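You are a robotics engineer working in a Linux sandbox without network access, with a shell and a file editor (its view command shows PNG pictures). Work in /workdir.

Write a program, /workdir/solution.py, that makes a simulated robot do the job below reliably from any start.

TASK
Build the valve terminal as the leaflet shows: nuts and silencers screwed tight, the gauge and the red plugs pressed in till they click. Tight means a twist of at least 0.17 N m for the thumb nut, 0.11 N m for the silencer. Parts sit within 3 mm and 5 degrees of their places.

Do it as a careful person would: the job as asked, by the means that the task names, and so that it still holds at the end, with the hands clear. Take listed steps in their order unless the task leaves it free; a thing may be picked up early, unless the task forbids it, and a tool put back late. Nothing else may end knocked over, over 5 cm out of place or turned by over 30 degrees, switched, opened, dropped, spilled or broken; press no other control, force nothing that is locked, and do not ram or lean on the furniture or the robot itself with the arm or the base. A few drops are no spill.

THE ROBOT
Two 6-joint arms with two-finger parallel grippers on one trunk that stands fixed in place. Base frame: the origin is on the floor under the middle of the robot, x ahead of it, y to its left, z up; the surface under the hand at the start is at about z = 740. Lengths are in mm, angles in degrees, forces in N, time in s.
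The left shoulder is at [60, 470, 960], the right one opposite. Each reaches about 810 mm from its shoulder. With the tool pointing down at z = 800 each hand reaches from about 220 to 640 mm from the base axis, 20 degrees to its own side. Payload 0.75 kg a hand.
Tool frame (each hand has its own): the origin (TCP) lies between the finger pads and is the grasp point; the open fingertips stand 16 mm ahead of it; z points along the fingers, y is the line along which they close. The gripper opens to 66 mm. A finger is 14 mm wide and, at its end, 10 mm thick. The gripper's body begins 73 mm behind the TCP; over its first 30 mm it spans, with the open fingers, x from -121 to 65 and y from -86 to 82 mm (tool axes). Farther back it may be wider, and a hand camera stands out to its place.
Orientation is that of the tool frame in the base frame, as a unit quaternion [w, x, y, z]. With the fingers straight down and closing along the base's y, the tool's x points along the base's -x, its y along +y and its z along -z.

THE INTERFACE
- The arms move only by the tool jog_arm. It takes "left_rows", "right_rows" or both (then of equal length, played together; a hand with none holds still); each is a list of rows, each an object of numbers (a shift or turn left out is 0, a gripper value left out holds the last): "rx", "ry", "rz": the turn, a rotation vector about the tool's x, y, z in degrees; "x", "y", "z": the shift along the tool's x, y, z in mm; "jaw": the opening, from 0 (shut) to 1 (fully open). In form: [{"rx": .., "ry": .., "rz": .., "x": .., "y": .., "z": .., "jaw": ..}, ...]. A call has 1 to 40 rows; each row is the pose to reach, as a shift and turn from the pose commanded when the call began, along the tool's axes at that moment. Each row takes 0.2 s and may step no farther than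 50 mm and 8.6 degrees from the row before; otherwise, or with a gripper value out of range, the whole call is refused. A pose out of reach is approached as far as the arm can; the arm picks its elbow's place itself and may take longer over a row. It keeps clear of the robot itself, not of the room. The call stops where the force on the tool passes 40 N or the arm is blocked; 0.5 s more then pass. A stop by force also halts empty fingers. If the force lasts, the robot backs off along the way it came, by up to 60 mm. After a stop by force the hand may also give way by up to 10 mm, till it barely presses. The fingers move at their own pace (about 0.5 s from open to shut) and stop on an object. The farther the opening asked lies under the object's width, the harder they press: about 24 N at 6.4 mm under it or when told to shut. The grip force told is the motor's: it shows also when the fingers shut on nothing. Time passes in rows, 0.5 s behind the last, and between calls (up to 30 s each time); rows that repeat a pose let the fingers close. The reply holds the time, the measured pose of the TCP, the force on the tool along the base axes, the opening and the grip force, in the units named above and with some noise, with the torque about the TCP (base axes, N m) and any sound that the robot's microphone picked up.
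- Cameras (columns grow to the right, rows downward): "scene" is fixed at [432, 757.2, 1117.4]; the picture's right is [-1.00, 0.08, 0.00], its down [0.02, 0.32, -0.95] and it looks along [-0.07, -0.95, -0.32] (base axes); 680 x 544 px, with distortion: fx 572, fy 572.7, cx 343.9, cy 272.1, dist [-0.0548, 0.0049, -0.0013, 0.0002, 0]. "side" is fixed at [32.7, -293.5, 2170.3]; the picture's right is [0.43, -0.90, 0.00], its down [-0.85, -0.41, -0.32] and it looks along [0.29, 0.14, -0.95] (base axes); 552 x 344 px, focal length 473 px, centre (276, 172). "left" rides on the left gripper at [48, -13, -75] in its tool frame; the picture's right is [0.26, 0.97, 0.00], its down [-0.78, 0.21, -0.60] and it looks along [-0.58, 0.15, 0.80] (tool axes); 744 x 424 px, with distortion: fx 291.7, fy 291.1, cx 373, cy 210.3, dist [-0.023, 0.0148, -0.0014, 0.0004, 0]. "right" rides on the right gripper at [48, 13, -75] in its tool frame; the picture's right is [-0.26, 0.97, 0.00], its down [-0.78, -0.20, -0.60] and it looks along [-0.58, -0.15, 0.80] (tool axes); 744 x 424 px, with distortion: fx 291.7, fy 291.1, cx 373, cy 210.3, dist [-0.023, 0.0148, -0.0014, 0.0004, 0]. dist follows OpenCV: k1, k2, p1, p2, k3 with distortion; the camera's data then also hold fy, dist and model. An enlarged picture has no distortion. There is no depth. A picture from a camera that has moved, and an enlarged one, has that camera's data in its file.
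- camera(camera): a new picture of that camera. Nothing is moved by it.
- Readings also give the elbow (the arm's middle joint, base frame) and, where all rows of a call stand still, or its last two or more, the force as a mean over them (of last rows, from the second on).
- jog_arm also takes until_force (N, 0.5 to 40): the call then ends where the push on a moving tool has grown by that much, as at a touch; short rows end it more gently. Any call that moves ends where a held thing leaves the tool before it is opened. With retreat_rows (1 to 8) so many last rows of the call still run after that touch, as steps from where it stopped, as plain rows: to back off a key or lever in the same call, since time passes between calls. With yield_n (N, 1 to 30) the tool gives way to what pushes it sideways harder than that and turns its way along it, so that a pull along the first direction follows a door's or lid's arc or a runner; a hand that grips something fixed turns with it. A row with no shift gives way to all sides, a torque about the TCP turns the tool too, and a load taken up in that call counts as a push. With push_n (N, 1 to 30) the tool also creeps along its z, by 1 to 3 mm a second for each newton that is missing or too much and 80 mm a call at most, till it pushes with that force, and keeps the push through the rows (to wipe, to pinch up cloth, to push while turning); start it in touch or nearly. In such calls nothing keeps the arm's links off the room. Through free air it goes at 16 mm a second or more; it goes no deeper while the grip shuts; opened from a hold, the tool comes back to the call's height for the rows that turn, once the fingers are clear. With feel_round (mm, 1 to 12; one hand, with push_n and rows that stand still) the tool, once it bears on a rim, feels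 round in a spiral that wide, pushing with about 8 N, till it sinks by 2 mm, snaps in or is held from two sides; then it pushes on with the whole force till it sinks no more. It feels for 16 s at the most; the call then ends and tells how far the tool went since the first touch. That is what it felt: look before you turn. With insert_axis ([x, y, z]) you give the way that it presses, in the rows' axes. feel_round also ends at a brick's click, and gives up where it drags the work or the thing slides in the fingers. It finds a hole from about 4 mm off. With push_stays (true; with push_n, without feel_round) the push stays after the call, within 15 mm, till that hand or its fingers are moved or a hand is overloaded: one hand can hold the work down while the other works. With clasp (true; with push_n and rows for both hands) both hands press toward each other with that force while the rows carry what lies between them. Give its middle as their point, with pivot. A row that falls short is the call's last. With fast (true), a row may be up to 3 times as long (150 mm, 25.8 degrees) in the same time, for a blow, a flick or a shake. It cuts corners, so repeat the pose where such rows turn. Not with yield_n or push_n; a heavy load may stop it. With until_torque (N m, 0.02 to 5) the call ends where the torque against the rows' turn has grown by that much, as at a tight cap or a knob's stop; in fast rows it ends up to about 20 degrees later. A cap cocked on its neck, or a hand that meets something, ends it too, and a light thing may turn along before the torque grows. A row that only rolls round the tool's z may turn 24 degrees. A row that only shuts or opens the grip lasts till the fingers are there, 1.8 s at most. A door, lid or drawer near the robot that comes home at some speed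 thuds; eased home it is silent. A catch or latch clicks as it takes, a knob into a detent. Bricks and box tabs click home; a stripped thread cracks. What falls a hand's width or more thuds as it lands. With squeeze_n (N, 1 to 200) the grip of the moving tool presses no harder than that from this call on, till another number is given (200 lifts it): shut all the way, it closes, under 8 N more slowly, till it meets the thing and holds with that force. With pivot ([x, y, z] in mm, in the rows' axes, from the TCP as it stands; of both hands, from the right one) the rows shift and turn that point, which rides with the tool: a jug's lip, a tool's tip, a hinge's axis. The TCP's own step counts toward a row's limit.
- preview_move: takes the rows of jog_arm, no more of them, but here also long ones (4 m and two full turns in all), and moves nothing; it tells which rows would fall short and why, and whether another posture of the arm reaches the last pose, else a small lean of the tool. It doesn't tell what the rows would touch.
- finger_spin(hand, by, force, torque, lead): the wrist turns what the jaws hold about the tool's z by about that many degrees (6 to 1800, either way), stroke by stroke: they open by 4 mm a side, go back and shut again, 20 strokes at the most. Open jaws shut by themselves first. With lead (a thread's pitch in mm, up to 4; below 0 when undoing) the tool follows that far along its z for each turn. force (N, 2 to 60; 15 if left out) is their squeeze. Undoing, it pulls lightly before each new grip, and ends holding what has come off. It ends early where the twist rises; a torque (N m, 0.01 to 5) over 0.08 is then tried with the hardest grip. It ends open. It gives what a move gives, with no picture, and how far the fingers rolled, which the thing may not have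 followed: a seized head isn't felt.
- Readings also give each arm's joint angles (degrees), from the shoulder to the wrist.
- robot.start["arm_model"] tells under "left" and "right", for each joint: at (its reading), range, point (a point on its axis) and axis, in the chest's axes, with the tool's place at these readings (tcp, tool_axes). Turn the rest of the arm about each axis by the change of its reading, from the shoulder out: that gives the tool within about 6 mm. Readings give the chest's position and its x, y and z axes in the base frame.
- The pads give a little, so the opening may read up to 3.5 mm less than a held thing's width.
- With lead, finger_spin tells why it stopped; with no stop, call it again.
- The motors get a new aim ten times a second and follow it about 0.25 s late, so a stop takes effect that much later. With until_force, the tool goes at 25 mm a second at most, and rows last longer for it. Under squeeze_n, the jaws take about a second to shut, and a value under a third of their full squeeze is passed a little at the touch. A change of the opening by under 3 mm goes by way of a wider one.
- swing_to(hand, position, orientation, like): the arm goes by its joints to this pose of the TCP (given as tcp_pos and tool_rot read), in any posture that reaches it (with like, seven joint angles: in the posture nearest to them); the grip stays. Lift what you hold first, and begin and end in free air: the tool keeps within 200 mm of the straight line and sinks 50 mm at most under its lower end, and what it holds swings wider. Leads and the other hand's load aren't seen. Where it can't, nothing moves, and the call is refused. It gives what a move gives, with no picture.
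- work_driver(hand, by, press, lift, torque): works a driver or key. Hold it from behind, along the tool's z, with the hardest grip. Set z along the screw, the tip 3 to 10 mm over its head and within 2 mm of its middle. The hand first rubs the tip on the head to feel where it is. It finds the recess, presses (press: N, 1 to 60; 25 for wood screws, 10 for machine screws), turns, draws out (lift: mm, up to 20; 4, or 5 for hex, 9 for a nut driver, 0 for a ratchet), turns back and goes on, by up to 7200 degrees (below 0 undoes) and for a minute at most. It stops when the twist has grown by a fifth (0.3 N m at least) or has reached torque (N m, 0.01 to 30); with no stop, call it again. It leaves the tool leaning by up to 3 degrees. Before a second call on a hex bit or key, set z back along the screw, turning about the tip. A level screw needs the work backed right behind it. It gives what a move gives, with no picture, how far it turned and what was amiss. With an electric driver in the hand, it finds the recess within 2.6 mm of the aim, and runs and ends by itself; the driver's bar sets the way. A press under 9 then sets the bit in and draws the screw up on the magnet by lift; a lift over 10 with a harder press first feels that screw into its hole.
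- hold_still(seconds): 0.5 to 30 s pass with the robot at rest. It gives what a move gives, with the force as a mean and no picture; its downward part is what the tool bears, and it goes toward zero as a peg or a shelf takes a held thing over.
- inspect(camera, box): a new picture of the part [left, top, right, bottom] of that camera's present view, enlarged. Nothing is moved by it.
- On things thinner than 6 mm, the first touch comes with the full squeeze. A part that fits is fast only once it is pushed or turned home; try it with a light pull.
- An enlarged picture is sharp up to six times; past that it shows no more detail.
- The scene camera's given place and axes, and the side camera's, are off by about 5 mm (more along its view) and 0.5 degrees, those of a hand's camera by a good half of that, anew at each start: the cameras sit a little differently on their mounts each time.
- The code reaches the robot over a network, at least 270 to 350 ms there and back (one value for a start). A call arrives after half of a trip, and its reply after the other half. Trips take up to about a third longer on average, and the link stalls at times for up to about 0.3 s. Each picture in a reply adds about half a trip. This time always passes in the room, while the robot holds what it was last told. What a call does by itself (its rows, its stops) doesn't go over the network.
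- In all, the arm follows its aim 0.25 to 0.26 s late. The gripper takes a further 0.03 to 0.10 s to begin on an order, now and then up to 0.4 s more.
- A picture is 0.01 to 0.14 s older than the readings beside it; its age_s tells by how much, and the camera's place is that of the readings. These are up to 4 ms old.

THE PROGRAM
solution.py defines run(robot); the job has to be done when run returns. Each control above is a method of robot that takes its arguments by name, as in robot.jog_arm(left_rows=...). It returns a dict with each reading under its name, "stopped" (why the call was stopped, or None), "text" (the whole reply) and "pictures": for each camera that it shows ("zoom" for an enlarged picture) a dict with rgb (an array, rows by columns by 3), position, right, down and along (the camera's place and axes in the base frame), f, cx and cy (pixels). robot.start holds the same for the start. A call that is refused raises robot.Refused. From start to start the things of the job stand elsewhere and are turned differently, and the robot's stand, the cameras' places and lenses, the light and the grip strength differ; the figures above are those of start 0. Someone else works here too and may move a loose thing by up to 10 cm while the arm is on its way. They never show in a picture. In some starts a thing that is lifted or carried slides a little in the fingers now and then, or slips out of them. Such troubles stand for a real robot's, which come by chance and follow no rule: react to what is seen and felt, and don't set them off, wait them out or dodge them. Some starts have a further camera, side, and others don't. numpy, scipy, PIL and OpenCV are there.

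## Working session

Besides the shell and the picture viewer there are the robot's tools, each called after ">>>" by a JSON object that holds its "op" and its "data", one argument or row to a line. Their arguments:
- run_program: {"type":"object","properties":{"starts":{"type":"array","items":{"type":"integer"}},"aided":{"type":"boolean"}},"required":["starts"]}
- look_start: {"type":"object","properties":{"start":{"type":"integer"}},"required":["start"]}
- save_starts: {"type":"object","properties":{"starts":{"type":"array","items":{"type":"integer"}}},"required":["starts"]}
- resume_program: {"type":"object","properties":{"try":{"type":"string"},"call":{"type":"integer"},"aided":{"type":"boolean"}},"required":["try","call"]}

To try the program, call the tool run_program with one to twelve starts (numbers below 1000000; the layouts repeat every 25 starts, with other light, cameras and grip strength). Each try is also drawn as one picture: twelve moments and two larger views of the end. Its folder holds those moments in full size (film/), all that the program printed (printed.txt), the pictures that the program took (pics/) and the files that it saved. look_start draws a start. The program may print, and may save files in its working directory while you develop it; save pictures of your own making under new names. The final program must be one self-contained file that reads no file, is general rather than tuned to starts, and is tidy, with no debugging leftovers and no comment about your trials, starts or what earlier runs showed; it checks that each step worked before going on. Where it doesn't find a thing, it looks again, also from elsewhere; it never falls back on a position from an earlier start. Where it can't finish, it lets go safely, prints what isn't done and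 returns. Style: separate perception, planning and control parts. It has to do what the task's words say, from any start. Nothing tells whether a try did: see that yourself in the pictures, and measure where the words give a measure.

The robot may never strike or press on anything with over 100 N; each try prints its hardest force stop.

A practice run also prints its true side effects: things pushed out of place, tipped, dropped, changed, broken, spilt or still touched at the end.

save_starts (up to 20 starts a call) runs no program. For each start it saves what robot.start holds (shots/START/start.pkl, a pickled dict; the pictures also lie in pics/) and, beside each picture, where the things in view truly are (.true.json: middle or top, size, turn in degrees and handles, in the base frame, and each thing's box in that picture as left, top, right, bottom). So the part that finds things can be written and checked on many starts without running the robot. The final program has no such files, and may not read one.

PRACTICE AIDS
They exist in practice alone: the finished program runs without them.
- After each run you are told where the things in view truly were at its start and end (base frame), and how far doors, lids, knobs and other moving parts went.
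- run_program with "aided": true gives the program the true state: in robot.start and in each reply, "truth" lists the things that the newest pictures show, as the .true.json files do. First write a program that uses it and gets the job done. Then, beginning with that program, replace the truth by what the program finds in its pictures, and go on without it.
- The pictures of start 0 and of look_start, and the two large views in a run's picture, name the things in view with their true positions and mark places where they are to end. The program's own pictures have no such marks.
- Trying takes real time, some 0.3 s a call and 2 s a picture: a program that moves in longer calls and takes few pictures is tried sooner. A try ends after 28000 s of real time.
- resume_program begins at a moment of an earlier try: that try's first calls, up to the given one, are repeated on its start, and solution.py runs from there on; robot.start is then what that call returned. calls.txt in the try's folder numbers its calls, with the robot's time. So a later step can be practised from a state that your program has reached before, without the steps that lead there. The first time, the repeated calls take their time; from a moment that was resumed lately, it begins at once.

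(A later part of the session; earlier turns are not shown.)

>>> {"op": "run_program", "data": {
  "starts": [152,153,154,155,157,159,160,162,164,166,171,173],
  "aided": true
}}

```text
start 152: the program ran to its end; ended at 1755 s after 767 calls; force stops 1, the hardest at 40 N; side effects: vt gauge is still touched; picture: runs/030_start152/film.png
truly, at the start (base frame, mm): solenoid valve middle [533.0, 73.0, 763.0], turned 125.0 degrees; solenoid valve middle [503.0, 144.0, 763.0], turned -2.0 degrees; blanking block middle [657.0, 217.0, 757.0], turned 28.0 degrees; solenoid valve middle [475.0, 288.0, 763.0], turned 27.0 degrees; solenoid valve middle [336.0, 222.0, 763.0], turned -159.0 degrees; clamp bar middle [639.0, 60.0, 745.0], turned -95.0 degrees; thumb nut middle [507.0, -47.0, 749.0], turned -67.0 degrees; silencer middle [639.0, -186.0, 762.0], turned -101.0 degrees; blanking plug middle [456.0, -462.0, 746.0], turned -10.0 degrees; thumb nut middle [544.0, -195.0, 749.0], turned 140.0 degrees; silencer middle [557.0, -93.0, 762.0], turned -51.0 degrees; blanking plug middle [510.0, -482.0, 754.0], turned -113.0 degrees; pressure gauge middle [335.0, -322.0, 757.0], turned -26.0 degrees
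truly, at the end (base frame, mm): solenoid valve middle [533.0, 73.0, 763.0], turned 125.0 degrees; solenoid valve middle [503.0, 144.0, 763.0], turned -2.0 degrees; blanking block middle [657.0, 217.0, 757.0], turned 28.0 degrees; solenoid valve middle [475.0, 288.0, 763.0], turned 27.0 degrees; solenoid valve middle [338.0, 213.0, 763.0], turned -157.0 degrees; clamp bar middle [639.0, 60.0, 745.0], turned -95.0 degrees; thumb nut middle [414.0, 52.0, 831.0], turned 30.0 degrees; silencer middle [436.0, -178.0, 795.0], turned -65.0 degrees; blanking plug middle [456.0, -462.0, 746.0], turned -10.0 degrees; thumb nut middle [414.0, -128.0, 831.0], turned -47.0 degrees; silencer middle [358.0, -178.0, 795.0], turned -28.0 degrees; blanking plug middle [510.0, -482.0, 754.0], turned -113.0 degrees; pressure gauge middle [476.0, -531.0, 823.0], turned -148.0 degrees; light sensor middle [604.0, 502.0, 770.0], turned -90.0 degrees; reflector middle [659.0, 502.0, 773.0], turned -90.0 degrees
Trouble with the thumb nut on the left stud: the thumb nut is not where it was.
Trouble with the thumb nut on the left stud: injected drop.
Trouble with the thumb nut on the right stud: injected drop.
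Trouble with the silencer in the far exhaust: injected drop.
Trouble with the silencer in the near exhaust: injected drop.
Trouble with the gauge in its port: injected drop.
time cap

start 153: the program ran to its end; ended at 1753 s after 624 calls; force stops 0; side effects: none; picture: runs/030_start153/film.png
truly, at the start (base frame, mm): solenoid valve middle [446.0, 131.0, 763.0], turned -74.0 degrees; solenoid valve middle [506.0, -75.0, 763.0], turned 158.0 degrees; blanking block middle [645.0, 274.0, 757.0], turned 42.0 degrees; solenoid valve middle [491.0, 207.0, 763.0], turned -134.0 degrees; solenoid valve middle [372.0, 249.0, 763.0], turned -47.0 degrees; clamp bar middle [584.0, 68.0, 745.0], turned 116.0 degrees; thumb nut middle [568.0, -248.0, 749.0], turned -24.0 degrees; silencer middle [332.0, -307.0, 762.0], turned 151.0 degrees; blanking plug middle [374.0, -412.0, 754.0], turned -164.0 degrees; thumb nut middle [515.0, -208.0, 749.0], turned 102.0 degrees; silencer middle [731.0, -384.0, 762.0], turned 124.0 degrees; blanking plug middle [323.0, -80.0, 754.0], turned -92.0 degrees; pressure gauge middle [569.0, -97.0, 757.0], turned 69.0 degrees
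truly, at the end (base frame, mm): solenoid valve middle [446.0, 131.0, 763.0], turned -74.0 degrees; solenoid valve middle [528.0, -67.0, 763.0], turned 150.0 degrees; blanking block middle [645.0, 274.0, 757.0], turned 42.0 degrees; solenoid valve middle [491.0, 207.0, 763.0], turned -134.0 degrees; solenoid valve middle [372.0, 249.0, 763.0], turned -47.0 degrees; clamp bar middle [584.0, 68.0, 745.0], turned 116.0 degrees; thumb nut middle [506.0, -52.0, 752.0], turned 167.0 degrees; silencer middle [332.0, -307.0, 762.0], turned 151.0 degrees; blanking plug middle [374.0, -412.0, 754.0], turned -164.0 degrees; thumb nut middle [414.0, 52.0, 831.0], turned -106.0 degrees; silencer middle [731.0, -384.0, 762.0], turned 124.0 degrees; blanking plug middle [323.0, -80.0, 754.0], turned -92.0 degrees; pressure gauge middle [569.0, -97.0, 757.0], turned 69.0 degrees; leaflet middle [815.0, -108.0, 873.0], turned -93.0 degrees; light sensor middle [604.0, 502.0, 770.0], turned -90.0 degrees; reflector middle [659.0, 502.0, 773.0], turned -90.0 degrees
Trouble with the thumb nut on the left stud: the thumb nut is not where it was.
Trouble with the thumb nut on the left stud: injected drop.
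Trouble with the thumb nut on the right stud: the right fingers met something on their way down.
Trouble with the thumb nut on the right stud: the right fingers met something on their way down.
Trouble with the thumb nut on the right stud: the fingers did not shut on the thumb nut as they should.
Trouble with the thumb nut on the right stud: the right fingers met something on their way down.
Trouble with the thumb nut on the right stud: the right fingers met something on their way down.
Trouble with the thumb nut on the right stud: the right fingers met something on their way down.
Trouble with the thumb nut on the right stud: the right fingers met something on their way down.
Trouble with the thumb nut on the right stud: the right fingers met something on their way down.
Trouble with the thumb nut on the right stud: the right fingers met something on their way down.
time cap

start 154: the program ran to its end; ended at 1765 s after 633 calls; force stops 0; side effects: none; picture: runs/030_start154/film.png
truly, at the start (base frame, mm): solenoid valve middle [542.0, 119.0, 763.0], turned -178.0 degrees; solenoid valve middle [481.0, -184.0, 763.0], turned -10.0 degrees; blanking block middle [551.0, -45.0, 757.0], turned 136.0 degrees; solenoid valve middle [397.0, 155.0, 763.0], turned -167.0 degrees; solenoid valve middle [311.0, 137.0, 763.0], turned -66.0 degrees; clamp bar middle [699.0, 172.0, 745.0], turned 172.0 degrees; thumb nut middle [489.0, 128.0, 749.0], turned -101.0 degrees; silencer middle [457.0, -293.0, 762.0], turned -43.0 degrees; blanking plug middle [532.0, -354.0, 754.0], turned 6.0 degrees; thumb nut middle [551.0, -207.0, 749.0], turned 135.0 degrees; silencer middle [573.0, -315.0, 762.0], turned -49.0 degrees; blanking plug middle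 [563.0, -277.0, 754.0], turned -148.0 degrees; pressure gauge middle [272.0, -395.0, 757.0], turned 120.0 degrees
truly, at the end (base frame, mm): solenoid valve middle [544.0, 118.0, 763.0], turned -178.0 degrees; solenoid valve middle [481.0, -184.0, 763.0], turned -10.0 degrees; blanking block middle [483.0, -1.0, 757.0], turned 149.0 degrees; solenoid valve middle [402.0, 162.0, 763.0], turned -173.0 degrees; solenoid valve middle [305.0, 136.0, 763.0], turned -66.0 degrees; clamp bar middle [699.0, 172.0, 745.0], turned 172.0 degrees; thumb nut middle [494.0, 76.0, 749.0], turned -152.0 degrees; silencer middle [457.0, -293.0, 762.0], turned -43.0 degrees; blanking plug middle [532.0, -354.0, 754.0], turned 6.0 degrees; thumb nut middle [364.0, 52.0, 831.0], turned -59.0 degrees; silencer middle [573.0, -315.0, 762.0], turned -49.0 degrees; blanking plug middle [563.0, -277.0, 754.0], turned -148.0 degrees; pressure gauge middle [272.0, -395.0, 757.0], turned 120.0 degrees; leaflet middle [760.0, -136.0, 873.0], turned -100.0 degrees; light sensor middle [553.0, 502.0, 770.0], turned -90.0 degrees; reflector middle [609.0, 502.0, 773.0], turned -90.0 degrees
Trouble with the thumb nut on the left stud: injected drop.
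Trouble with the thumb nut on the left stud: the thumb nut is not where it was.
Trouble with the thumb nut on the left stud: the thumb nut is not where it was.
Trouble with the thumb nut on the left stud: the left fingers met something on their way down.
Trouble with the thumb nut on the left stud: the thumb nut is not where it was.
Trouble with the thumb nut on the left stud: the thumb nut is not where it was.
Trouble with the thumb nut on the left stud: the thumb nut does not show in the fingers.
Trouble with the thumb nut on the left stud: the thumb nut does not show in the fingers.
time cap

start 155: the program ran to its end; ended at 1764 s after 617 calls; force stops 0; side effects: none; picture: runs/030_start155/film.png
truly, at the start (base frame, mm): solenoid valve middle [331.0, 195.0, 763.0], turned -38.0 degrees; solenoid valve middle [342.0, 111.0, 763.0], turned 154.0 degrees; blanking block middle [536.0, 244.0, 757.0], turned -44.0 degrees; solenoid valve middle [634.0, 159.0, 763.0], turned -96.0 degrees; solenoid valve middle [469.0, 123.0, 763.0], turned 155.0 degrees; clamp bar middle [523.0, -90.0, 745.0], turned 122.0 degrees; thumb nut middle [281.0, -397.0, 749.0], turned -73.0 degrees; silencer middle [428.0, -363.0, 762.0], turned 105.0 degrees; blanking plug middle [363.0, -521.0, 754.0], turned -117.0 degrees; thumb nut middle [516.0, -232.0, 749.0], turned 77.0 degrees; silencer middle [267.0, -281.0, 762.0], turned -65.0 degrees; blanking plug middle [385.0, -339.0, 754.0], turned -97.0 degrees; pressure gauge middle [285.0, -486.0, 757.0], turned 177.0 degrees
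truly, at the end (base frame, mm): solenoid valve middle [331.0, 195.0, 763.0], turned -38.0 degrees; solenoid valve middle [342.0, 111.0, 763.0], turned 154.0 degrees; blanking block middle [542.0, 242.0, 757.0], turned -45.0 degrees; solenoid valve middle [457.0, 185.0, 763.0], turned -121.0 degrees; solenoid valve middle [469.0, 123.0, 763.0], turned 155.0 degrees; clamp bar middle [523.0, -90.0, 745.0], turned 122.0 degrees; thumb nut middle [83.0, -204.0, 58.0], turned -70.0 degrees; silencer middle [428.0, -363.0, 762.0], turned 105.0 degrees; blanking plug middle [363.0, -521.0, 754.0], turned -117.0 degrees; thumb nut middle [364.0, 2.0, 831.0], turned -34.0 degrees; silencer middle [267.0, -281.0, 762.0], turned -65.0 degrees; blanking plug middle [385.0, -339.0, 754.0], turned -97.0 degrees; pressure gauge middle [285.0, -486.0, 757.0], turned 177.0 degrees; leaflet middle [756.0, -168.0, 873.0], turned -77.0 degrees; light sensor middle [554.0, 452.0, 770.0], turned -90.0 degrees; reflector middle [609.0, 452.0, 773.0], turned -90.0 degrees
Trouble with the thumb nut on the left stud: the left fingers met something on their way down.
Trouble with the thumb nut on the left stud: the thumb nut is not where it was.
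Trouble with the thumb nut on the left stud: injected drop.
Trouble with the thumb nut on the right stud: the thumb nut does not show in the fingers.
Trouble with the thumb nut on the right stud: the thumb nut is not where it was.
Trouble with the thumb nut on the right stud: injected drop.
Trouble with the thumb nut on the right stud: the thumb nut is not where it was.
Trouble with the thumb nut on the right stud: the thumb nut is not where it was.
Trouble with the thumb nut on the right stud: the thumb nut is not where it was.
Trouble with the thumb nut on the right stud: the left fingers met something on their way down.
Trouble with the thumb nut on the right stud: the thumb nut is not where it was.
Trouble with the thumb nut on the right stud: the thumb nut is not where it was.
Trouble with the thumb nut on the right stud: the thumb nut is not where it was.
time cap

start 157: the program ran to its end; ended at 1752 s after 697 calls; force stops 0; side effects: vt silencer2 on the floor; picture: runs/030_start157/film.png
truly, at the start (base frame, mm): solenoid valve middle [676.0, 257.0, 763.0], turned -120.0 degrees; solenoid valve middle [348.0, 157.0, 763.0], turned 170.0 degrees; blanking block middle [458.0, 190.0, 757.0], turned 45.0 degrees; solenoid valve middle [448.0, 264.0, 763.0], turned -25.0 degrees; solenoid valve middle [397.0, 180.0, 763.0], turned 179.0 degrees; clamp bar middle [584.0, 91.0, 745.0], turned -47.0 degrees; thumb nut middle [317.0, 37.0, 749.0], turned -149.0 degrees; silencer middle [507.0, -80.0, 762.0], turned 109.0 degrees; blanking plug middle [387.0, -522.0, 754.0], turned 85.0 degrees; thumb nut middle [573.0, -110.0, 749.0], turned -166.0 degrees; silencer middle [400.0, -296.0, 762.0], turned -171.0 degrees; blanking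 plug middle [316.0, -268.0, 754.0], turned -150.0 degrees; pressure gauge middle [562.0, -205.0, 757.0], turned 75.0 degrees
truly, at the end (base frame, mm): solenoid valve middle [676.0, 257.0, 763.0], turned -120.0 degrees; solenoid valve middle [348.0, 157.0, 763.0], turned 170.0 degrees; blanking block middle [456.0, 190.0, 757.0], turned 43.0 degrees; solenoid valve middle [448.0, 264.0, 763.0], turned -25.0 degrees; solenoid valve middle [397.0, 180.0, 763.0], turned 179.0 degrees; clamp bar middle [489.0, 157.0, 745.0], turned -95.0 degrees; thumb nut middle [414.0, 52.0, 831.0], turned -26.0 degrees; silencer middle [436.0, -178.0, 795.0], turned 170.0 degrees; blanking plug middle [387.0, -522.0, 754.0], turned 85.0 degrees; thumb nut middle [414.0, -128.0, 831.0], turned 37.0 degrees; silencer middle [155.0, -368.0, 10.0], turned 155.0 degrees; blanking plug middle [316.0, -268.0, 754.0], turned -150.0 degrees; pressure gauge middle [562.0, -205.0, 757.0], turned 75.0 degrees; light sensor middle [604.0, 502.0, 770.0], turned -90.0 degrees; reflector middle [659.0, 502.0, 773.0], turned -90.0 degrees; leaflet middle [803.0, -67.0, 873.0], turned -85.0 degrees
Trouble with the thumb nut on the left stud: injected drop.
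Trouble with the thumb nut on the right stud: injected drop.
Trouble with the silencer in the far exhaust: injected drop.
Trouble with the silencer in the near exhaust: injected drop.
Trouble with the silencer in the near exhaust: the fingers did not shut on the silencer as they should.
Trouble with the silencer in the near exhaust: the silencer does not show in the fingers.
Trouble with the silencer in the near exhaust: the left arm did not get where it should (stopped in row 15 (left hand): the held thing left the tool; the commanded pose is now the measured one).
Trouble with the silencer in the near exhaust: the silencer is not where it was.
Trouble with the silencer in the near exhaust: the silencer is not where it was.
Trouble with the silencer in the near exhaust: the left arm did not get where it should (stopped in row 7 (left hand): the held thing left the tool; the commanded pose is now the measured one).
Trouble with the silencer in the near exhaust: the silencer is not where it was.
Trouble with the silencer in the near exhaust: the silencer is not where it was.
Trouble with the silencer in the near exhaust: the silencer is not where it was.
time cap

start 159: the program ran to its end; ended at 1753 s after 831 calls; force stops 0; side effects: none; picture: runs/030_start159/film.png
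truly, at the start (base frame, mm): solenoid valve middle [302.0, 107.0, 763.0], turned 133.0 degrees; solenoid valve middle [397.0, 100.0, 763.0], turned 156.0 degrees; blanking block middle [438.0, 16.0, 757.0], turned 8.0 degrees; solenoid valve middle [494.0, 176.0, 763.0], turned 30.0 degrees; solenoid valve middle [410.0, 195.0, 763.0], turned -46.0 degrees; clamp bar middle [536.0, -49.0, 745.0], turned 90.0 degrees; thumb nut middle [570.0, -417.0, 749.0], turned -6.0 degrees; silencer middle [406.0, -364.0, 762.0], turned 63.0 degrees; blanking plug middle [540.0, -215.0, 754.0], turned 172.0 degrees; thumb nut middle [491.0, -168.0, 749.0], turned 123.0 degrees; silencer middle [526.0, -267.0, 762.0], turned -13.0 degrees; blanking plug middle [494.0, -307.0, 754.0], turned -15.0 degrees; pressure gauge middle [335.0, -365.0, 757.0], turned -47.0 degrees
truly, at the end (base frame, mm): solenoid valve middle [374.0, -116.0, 799.0], turned -91.0 degrees; solenoid valve middle [374.0, -60.0, 799.0], turned -90.0 degrees; blanking block middle [374.0, -88.0, 793.0], turned -91.0 degrees; solenoid valve middle [374.0, -32.0, 799.0], turned -90.0 degrees; solenoid valve middle [374.0, -144.0, 799.0], turned -91.0 degrees; clamp bar middle [538.0, -50.0, 745.0], turned 91.0 degrees; thumb nut middle [570.0, -417.0, 749.0], turned -6.0 degrees; silencer middle [406.0, -364.0, 762.0], turned 63.0 degrees; blanking plug middle [540.0, -215.0, 754.0], turned 172.0 degrees; thumb nut middle [491.0, -168.0, 749.0], turned 123.0 degrees; silencer middle [526.0, -267.0, 762.0], turned -13.0 degrees; blanking plug middle [505.0, -287.0, 746.0], turned -24.0 degrees; pressure gauge middle [335.0, -365.0, 757.0], turned -47.0 degrees; light sensor middle [554.0, 452.0, 770.0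], turned -90.0 degrees; reflector middle [609.0, 452.0, 773.0], turned -90.0 degrees; leaflet middle [745.0, -58.0, 873.0], turned -88.0 degrees
Trouble with the blue valve on place 1: injected drop.
Trouble with the green valve on place 2: injected drop.
Trouble with the blue valve on place 4: injected drop.
Trouble with the orange valve on place 5: injected drop.
Trouble with the blanking block on place 3: the blanking block is not where it was.
Trouble with the blanking block on place 3: injected drop.
time cap

start 160: the program ran to its end; ended at 1757 s after 781 calls; force stops 0; side effects: vt silencer2 is still touched; picture: runs/030_start160/film.png
truly, at the start (base frame, mm): solenoid valve middle [704.0, 230.0, 763.0], turned 60.0 degrees; solenoid valve middle [312.0, -3.0, 763.0], turned -29.0 degrees; blanking block middle [513.0, -26.0, 757.0], turned 173.0 degrees; solenoid valve middle [550.0, 137.0, 763.0], turned 127.0 degrees; solenoid valve middle [439.0, 166.0, 763.0], turned 66.0 degrees; clamp bar middle [562.0, -42.0, 745.0], turned 94.0 degrees; thumb nut middle [625.0, -409.0, 749.0], turned -172.0 degrees; silencer middle [659.0, -206.0, 762.0], turned 116.0 degrees; blanking plug middle [360.0, -257.0, 754.0], turned 95.0 degrees; thumb nut middle [337.0, -420.0, 749.0], turned -85.0 degrees; silencer middle [559.0, -293.0, 762.0], turned -82.0 degrees; blanking plug middle [354.0, -360.0, 754.0], turned -102.0 degrees; pressure gauge middle [549.0, -214.0, 757.0], turned 41.0 degrees
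truly, at the end (base frame, mm): solenoid valve middle [704.0, 230.0, 763.0], turned 60.0 degrees; solenoid valve middle [312.0, -3.0, 763.0], turned -29.0 degrees; blanking block middle [513.0, -26.0, 757.0], turned 173.0 degrees; solenoid valve middle [550.0, 137.0, 763.0], turned 127.0 degrees; solenoid valve middle [439.0, 166.0, 763.0], turned 66.0 degrees; clamp bar middle [562.0, -42.0, 745.0], turned 94.0 degrees; thumb nut middle [414.0, -128.0, 831.0], turned -31.0 degrees; silencer middle [436.0, -178.0, 795.0], turned 121.0 degrees; blanking plug middle [360.0, -257.0, 754.0], turned 95.0 degrees; thumb nut middle [414.0, 52.0, 831.0], turned -86.0 degrees; silencer middle [358.0, -179.0, 822.0], turned 124.0 degrees; blanking plug middle [354.0, -360.0, 754.0], turned -102.0 degrees; pressure gauge middle [549.0, -214.0, 757.0], turned 41.0 degrees; light sensor middle [603.0, 502.0, 770.0], turned -90.0 degrees; reflector middle [659.0, 502.0, 773.0], turned -90.0 degrees; leaflet middle [792.0, -115.0, 873.0], turned -89.0 degrees
Trouble with the thumb nut on the left stud: injected drop.
Trouble with the thumb nut on the right stud: injected drop.
Trouble with the thumb nut on the right stud: the thumb nut is not where it was.
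Trouble with the silencer in the far exhaust: injected drop.
Trouble with the silencer in the near exhaust: the right arm did not get where it should (stopped in row 8 (right hand): the held thing left the tool; the commanded pose is now the measured one).
Trouble with the silencer in the near exhaust: injected drop.
time cap

start 162: the program ran to its end; ended at 1767 s after 834 calls; force stops 0; side effects: none; picture: runs/030_start162/film.png
truly, at the start (base frame, mm): solenoid valve middle [462.0, 115.0, 763.0], turned 174.0 degrees; solenoid valve middle [321.0, -62.0, 763.0], turned -176.0 degrees; blanking block middle [401.0, 178.0, 757.0], turned 143.0 degrees; solenoid valve middle [552.0, 202.0, 763.0], turned 68.0 degrees; solenoid valve middle [638.0, 145.0, 763.0], turned 171.0 degrees; clamp bar middle [570.0, 32.0, 745.0], turned -89.0 degrees; thumb nut middle [522.0, -246.0, 749.0], turned 10.0 degrees; silencer middle [514.0, -164.0, 762.0], turned -177.0 degrees; blanking plug middle [613.0, -515.0, 754.0], turned 132.0 degrees; thumb nut middle [535.0, -118.0, 749.0], turned 98.0 degrees; silencer middle [597.0, -360.0, 762.0], turned 163.0 degrees; blanking plug middle [559.0, -247.0, 754.0], turned 166.0 degrees; pressure gauge middle [491.0, -319.0, 758.0], turned 89.0 degrees
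truly, at the end (base frame, mm): solenoid valve middle [424.0, -32.0, 799.0], turned -91.0 degrees; solenoid valve middle [425.0, -60.0, 799.0], turned -91.0 degrees; blanking block middle [422.0, 198.0, 751.0], turned -88.0 degrees; solenoid valve middle [425.0, -116.0, 799.0], turned -90.0 degrees; solenoid valve middle [425.0, -144.0, 799.0], turned -91.0 degrees; clamp bar middle [570.0, 32.0, 745.0], turned -89.0 degrees; thumb nut middle [522.0, -246.0, 749.0], turned 10.0 degrees; silencer middle [514.0, -164.0, 762.0], turned -177.0 degrees; blanking plug middle [613.0, -515.0, 754.0], turned 132.0 degrees; thumb nut middle [535.0, -118.0, 749.0], turned 98.0 degrees; silencer middle [597.0, -360.0, 762.0], turned 163.0 degrees; blanking plug middle [559.0, -247.0, 754.0], turned 166.0 degrees; pressure gauge middle [491.0, -319.0, 758.0], turned 89.0 degrees; light sensor middle [603.0, 452.0, 770.0], turned -90.0 degrees; reflector middle [659.0, 452.0, 773.0], turned -90.0 degrees; end stop middle [747.0, 452.0, 776.0], turned -90.0 degrees
Trouble with the blue valve on place 1: injected drop.
Trouble with the green valve on place 2: injected drop.
Trouble with the blue valve on place 4: injected drop.
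Trouble with the orange valve on place 5: injected drop.
Trouble with the blanking block on place 3: injected drop.
Trouble with the blanking block on place 3: there is no place for the blanking block as it is held.
time cap

start 164: the program ran to its end; ended at 1755 s after 679 calls; force stops 0; side effects: none; picture: runs/030_start164/film.png
truly, at the start (base frame, mm): solenoid valve middle [450.0, 174.0, 763.0], turned -87.0 degrees; solenoid valve middle [737.0, 171.0, 763.0], turned 58.0 degrees; blanking block middle [468.0, 241.0, 757.0], turned 133.0 degrees; solenoid valve middle [376.0, 221.0, 763.0], turned -20.0 degrees; solenoid valve middle [622.0, 27.0, 763.0], turned 113.0 degrees; clamp bar middle [553.0, -52.0, 745.0], turned 94.0 degrees; thumb nut middle [577.0, 199.0, 749.0], turned -22.0 degrees; silencer middle [512.0, -273.0, 762.0], turned -114.0 degrees; blanking plug middle [366.0, -478.0, 754.0], turned 180.0 degrees; thumb nut middle [330.0, -331.0, 749.0], turned 107.0 degrees; silencer middle [344.0, -418.0, 762.0], turned 165.0 degrees; blanking plug middle [387.0, -515.0, 754.0], turned 165.0 degrees; pressure gauge middle [599.0, -271.0, 757.0], turned 35.0 degrees
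truly, at the end (base frame, mm): solenoid valve middle [450.0, 178.0, 763.0], turned -89.0 degrees; solenoid valve middle [737.0, 171.0, 763.0], turned 58.0 degrees; blanking block middle [458.0, 225.0, 751.0], turned -170.0 degrees; solenoid valve middle [383.0, 241.0, 763.0], turned -17.0 degrees; solenoid valve middle [622.0, 27.0, 763.0], turned 113.0 degrees; clamp bar middle [553.0, -52.0, 745.0], turned 94.0 degrees; thumb nut middle [385.0, 228.0, 781.0], turned -151.0 degrees; silencer middle [512.0, -273.0, 762.0], turned -114.0 degrees; blanking plug middle [366.0, -478.0, 754.0], turned 180.0 degrees; thumb nut middle [414.0, 52.0, 831.0], turned 60.0 degrees; silencer middle [344.0, -418.0, 762.0], turned 165.0 degrees; blanking plug middle [387.0, -515.0, 754.0], turned 165.0 degrees; pressure gauge middle [599.0, -271.0, 757.0], turned 35.0 degrees; leaflet middle [783.0, -168.0, 873.0], turned -88.0 degrees
Trouble with the thumb nut on the left stud: the left fingers met something on their way down.
Trouble with the thumb nut on the left stud: injected drop.
Trouble with the thumb nut on the left stud: the left fingers met something on their way down.
Trouble with the thumb nut on the left stud: the thumb nut is not where it was.
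Trouble with the thumb nut on the right stud: the left fingers met something on their way down.
Trouble with the thumb nut on the right stud: the left arm did not get where it should (stopped in row 1 (left hand): the held thing left the tool; the commanded pose is now the measured one).
Trouble with the thumb nut on the right stud: the thumb nut is not where it was.
Trouble with the thumb nut on the right stud: the thumb nut is not where it was.
Trouble with the thumb nut on the right stud: the thumb nut is not where it was.
Trouble with the thumb nut on the right stud: the thumb nut is not where it was.
Trouble with the thumb nut on the right stud: the thumb nut is not where it was.
time cap

start 166: the program ran to its end; ended at 1434 s after 463 calls; force stops 0; side effects: none; picture: runs/030_start166/film.png
truly, at the start (base frame, mm): solenoid valve middle [631.0, 217.0, 763.0], turned 5.0 degrees; solenoid valve middle [357.0, 222.0, 763.0], turned -50.0 degrees; blanking block middle [524.0, -30.0, 757.0], turned -166.0 degrees; solenoid valve middle [351.0, 130.0, 763.0], turned -153.0 degrees; solenoid valve middle [613.0, 64.0, 763.0], turned 97.0 degrees; clamp bar middle [496.0, 226.0, 745.0], turned -102.0 degrees; thumb nut middle [582.0, -488.0, 749.0], turned -55.0 degrees; silencer middle [503.0, -116.0, 762.0], turned 98.0 degrees; blanking plug middle [572.0, -166.0, 754.0], turned 162.0 degrees; thumb nut middle [633.0, -372.0, 749.0], turned -161.0 degrees; silencer middle [615.0, -413.0, 750.0], turned -86.0 degrees; blanking plug middle [429.0, -522.0, 754.0], turned -173.0 degrees; pressure gauge middle [332.0, -384.0, 757.0], turned -28.0 degrees
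truly, at the end (base frame, mm): solenoid valve middle [631.0, 217.0, 763.0], turned 5.0 degrees; solenoid valve middle [357.0, 222.0, 763.0], turned -50.0 degrees; blanking block middle [524.0, -30.0, 757.0], turned -166.0 degrees; solenoid valve middle [359.0, 129.0, 763.0], turned -162.0 degrees; solenoid valve middle [613.0, 64.0, 763.0], turned 97.0 degrees; clamp bar middle [496.0, 226.0, 745.0], turned -102.0 degrees; thumb nut middle [355.0, 151.0, 779.0], turned 28.0 degrees; silencer middle [489.0, -88.0, 750.0], turned 27.0 degrees; blanking plug middle [572.0, -166.0, 754.0], turned 162.0 degrees; thumb nut middle [480.0, -148.0, 752.0], turned -34.0 degrees; silencer middle [615.0, -413.0, 750.0], turned -86.0 degrees; blanking plug middle [429.0, -522.0, 754.0], turned -173.0 degrees; pressure gauge middle [332.0, -384.0, 757.0], turned -28.0 degrees; light sensor middle [604.0, 502.0, 770.0], turned -90.0 degrees; reflector middle [659.0, 502.0, 773.0], turned -90.0 degrees
Trouble with the thumb nut on the left stud: the thumb nut is not where it was.
Trouble with the thumb nut on the left stud: injected drop.
Trouble with the thumb nut on the left stud: the left fingers met something on their way down.
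Trouble with the thumb nut on the left stud: the thumb nut is not where it was.
Trouble with the thumb nut on the left stud: the thumb nut is not where it was.
Trouble with the thumb nut on the left stud: the thumb nut is not where it was.
Trouble with the thumb nut on the left stud: the thumb nut is not where it was.
Trouble with the thumb nut on the left stud: the thumb nut is not where it was.
Trouble with the thumb nut on the left stud: the thumb nut is not where it was.
Trouble with the thumb nut on the left stud: the thumb nut is not where it was.
Trouble with the thumb nut on the left stud: the thumb nut is not where it was.
Trouble with the thumb nut on the left stud: the thumb nut is not where it was.
Stopped: 12 attempts at the thumb nut on the left stud have failed.
Not done: the thumb nut on the left stud.
Not done: the thumb nut on the right stud.
Not done: the silencer in the far exhaust.
Not done: the silencer in the near exhaust.
Not done: the gauge in its port.
Not done: the red plug in the far port of the blanked place.
Not done: the red plug in the near port of the blanked place.

start 171: the program ran to its end; ended at 1751 s after 834 calls; force stops 0; side effects: vt valve3 is still touched; picture: runs/030_start171/film.png
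truly, at the start (base frame, mm): solenoid valve middle [417.0, 159.0, 763.0], turned 45.0 degrees; solenoid valve middle [386.0, 269.0, 763.0], turned 48.0 degrees; blanking block middle [487.0, 157.0, 757.0], turned -93.0 degrees; solenoid valve middle [597.0, 270.0, 763.0], turned 73.0 degrees; solenoid valve middle [600.0, 176.0, 763.0], turned 126.0 degrees; clamp bar middle [571.0, -83.0, 745.0], turned -115.0 degrees; thumb nut middle [623.0, -434.0, 749.0], turned -163.0 degrees; silencer middle [568.0, -229.0, 762.0], turned 112.0 degrees; blanking plug middle [514.0, -213.0, 754.0], turned -177.0 degrees; thumb nut middle [327.0, -400.0, 749.0], turned -93.0 degrees; silencer middle [611.0, -290.0, 762.0], turned 2.0 degrees; blanking plug middle [525.0, -279.0, 754.0], turned -79.0 degrees; pressure gauge middle [634.0, -217.0, 757.0], turned -92.0 degrees
truly, at the end (base frame, mm): solenoid valve middle [424.0, 18.0, 799.0], turned -90.0 degrees; solenoid valve middle [424.0, -10.0, 799.0], turned -90.0 degrees; blanking block middle [422.0, -39.0, 862.0], turned -90.0 degrees; solenoid valve middle [424.0, -66.0, 799.0], turned -91.0 degrees; solenoid valve middle [424.0, -94.0, 799.0], turned -89.0 degrees; clamp bar middle [571.0, -83.0, 745.0], turned -115.0 degrees; thumb nut middle [623.0, -434.0, 749.0], turned -163.0 degrees; silencer middle [568.0, -229.0, 762.0], turned 112.0 degrees; blanking plug middle [514.0, -213.0, 754.0], turned -177.0 degrees; thumb nut middle [327.0, -400.0, 749.0], turned -93.0 degrees; silencer middle [611.0, -290.0, 762.0], turned 2.0 degrees; blanking plug middle [525.0, -279.0, 754.0], turned -79.0 degrees; pressure gauge middle [634.0, -217.0, 757.0], turned -92.0 degrees; leaflet middle [814.0, -5.0, 873.0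], turned -84.0 degrees; light sensor middle [604.0, 502.0, 770.0], turned -90.0 degrees; reflector middle [659.0, 502.0, 773.0], turned -90.0 degrees
Trouble with the blue valve on place 1: injected drop.
Trouble with the green valve on place 2: injected drop.
Trouble with the blue valve on place 4: injected drop.
Trouble with the orange valve on place 5: injected drop.
Trouble with the blanking block on place 3: injected drop.
time cap

start 173: the program ran to its end; ended at 1750 s after 772 calls; force stops 0; side effects: none; picture: runs/030_start173/film.png
truly, at the start (base frame, mm): solenoid valve middle [539.0, 80.0, 763.0], turned 15.0 degrees; solenoid valve middle [538.0, 247.0, 763.0], turned -163.0 degrees; blanking block middle [499.0, -16.0, 757.0], turned -3.0 degrees; solenoid valve middle [374.0, 229.0, 763.0], turned 144.0 degrees; solenoid valve middle [636.0, 209.0, 763.0], turned -93.0 degrees; clamp bar middle [604.0, -19.0, 745.0], turned -98.0 degrees; thumb nut middle [533.0, -93.0, 749.0], turned 116.0 degrees; silencer middle [590.0, -266.0, 762.0], turned 78.0 degrees; blanking plug middle [431.0, -471.0, 754.0], turned 126.0 degrees; thumb nut middle [515.0, -219.0, 749.0], turned 77.0 degrees; silencer middle [601.0, -462.0, 762.0], turned -114.0 degrees; blanking plug middle [561.0, -179.0, 754.0], turned -69.0 degrees; pressure gauge middle [347.0, -352.0, 757.0], turned 171.0 degrees
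truly, at the end (base frame, mm): solenoid valve middle [539.0, 80.0, 763.0], turned 15.0 degrees; solenoid valve middle [538.0, 247.0, 763.0], turned -163.0 degrees; blanking block middle [487.0, 7.0, 757.0], turned 4.0 degrees; solenoid valve middle [374.0, 229.0, 763.0], turned 144.0 degrees; solenoid valve middle [636.0, 209.0, 763.0], turned -93.0 degrees; clamp bar middle [604.0, -19.0, 745.0], turned -98.0 degrees; thumb nut middle [414.0, 52.0, 831.0], turned 120.0 degrees; silencer middle [436.0, -178.0, 795.0], turned 142.0 degrees; blanking plug middle [431.0, -471.0, 754.0], turned 126.0 degrees; thumb nut middle [414.0, -128.0, 831.0], turned -62.0 degrees; silencer middle [358.0, -178.0, 795.0], turned -15.0 degrees; blanking plug middle [561.0, -179.0, 754.0], turned -69.0 degrees; pressure gauge middle [488.0, -498.0, 757.0], turned -140.0 degrees; light sensor middle [604.0, 502.0, 770.0], turned -90.0 degrees; reflector middle [659.0, 502.0, 773.0], turned -90.0 degrees
Trouble with the thumb nut on the left stud: injected drop.
Trouble with the thumb nut on the right stud: injected drop.
Trouble with the thumb nut on the right stud: the thumb nut is not where it was.
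Trouble with the silencer in the far exhaust: injected drop.
Trouble with the silencer in the near exhaust: injected drop.
Trouble with the gauge in its port: injected drop.
Trouble with the gauge in its port: the gauge is not where it was.
time cap
```

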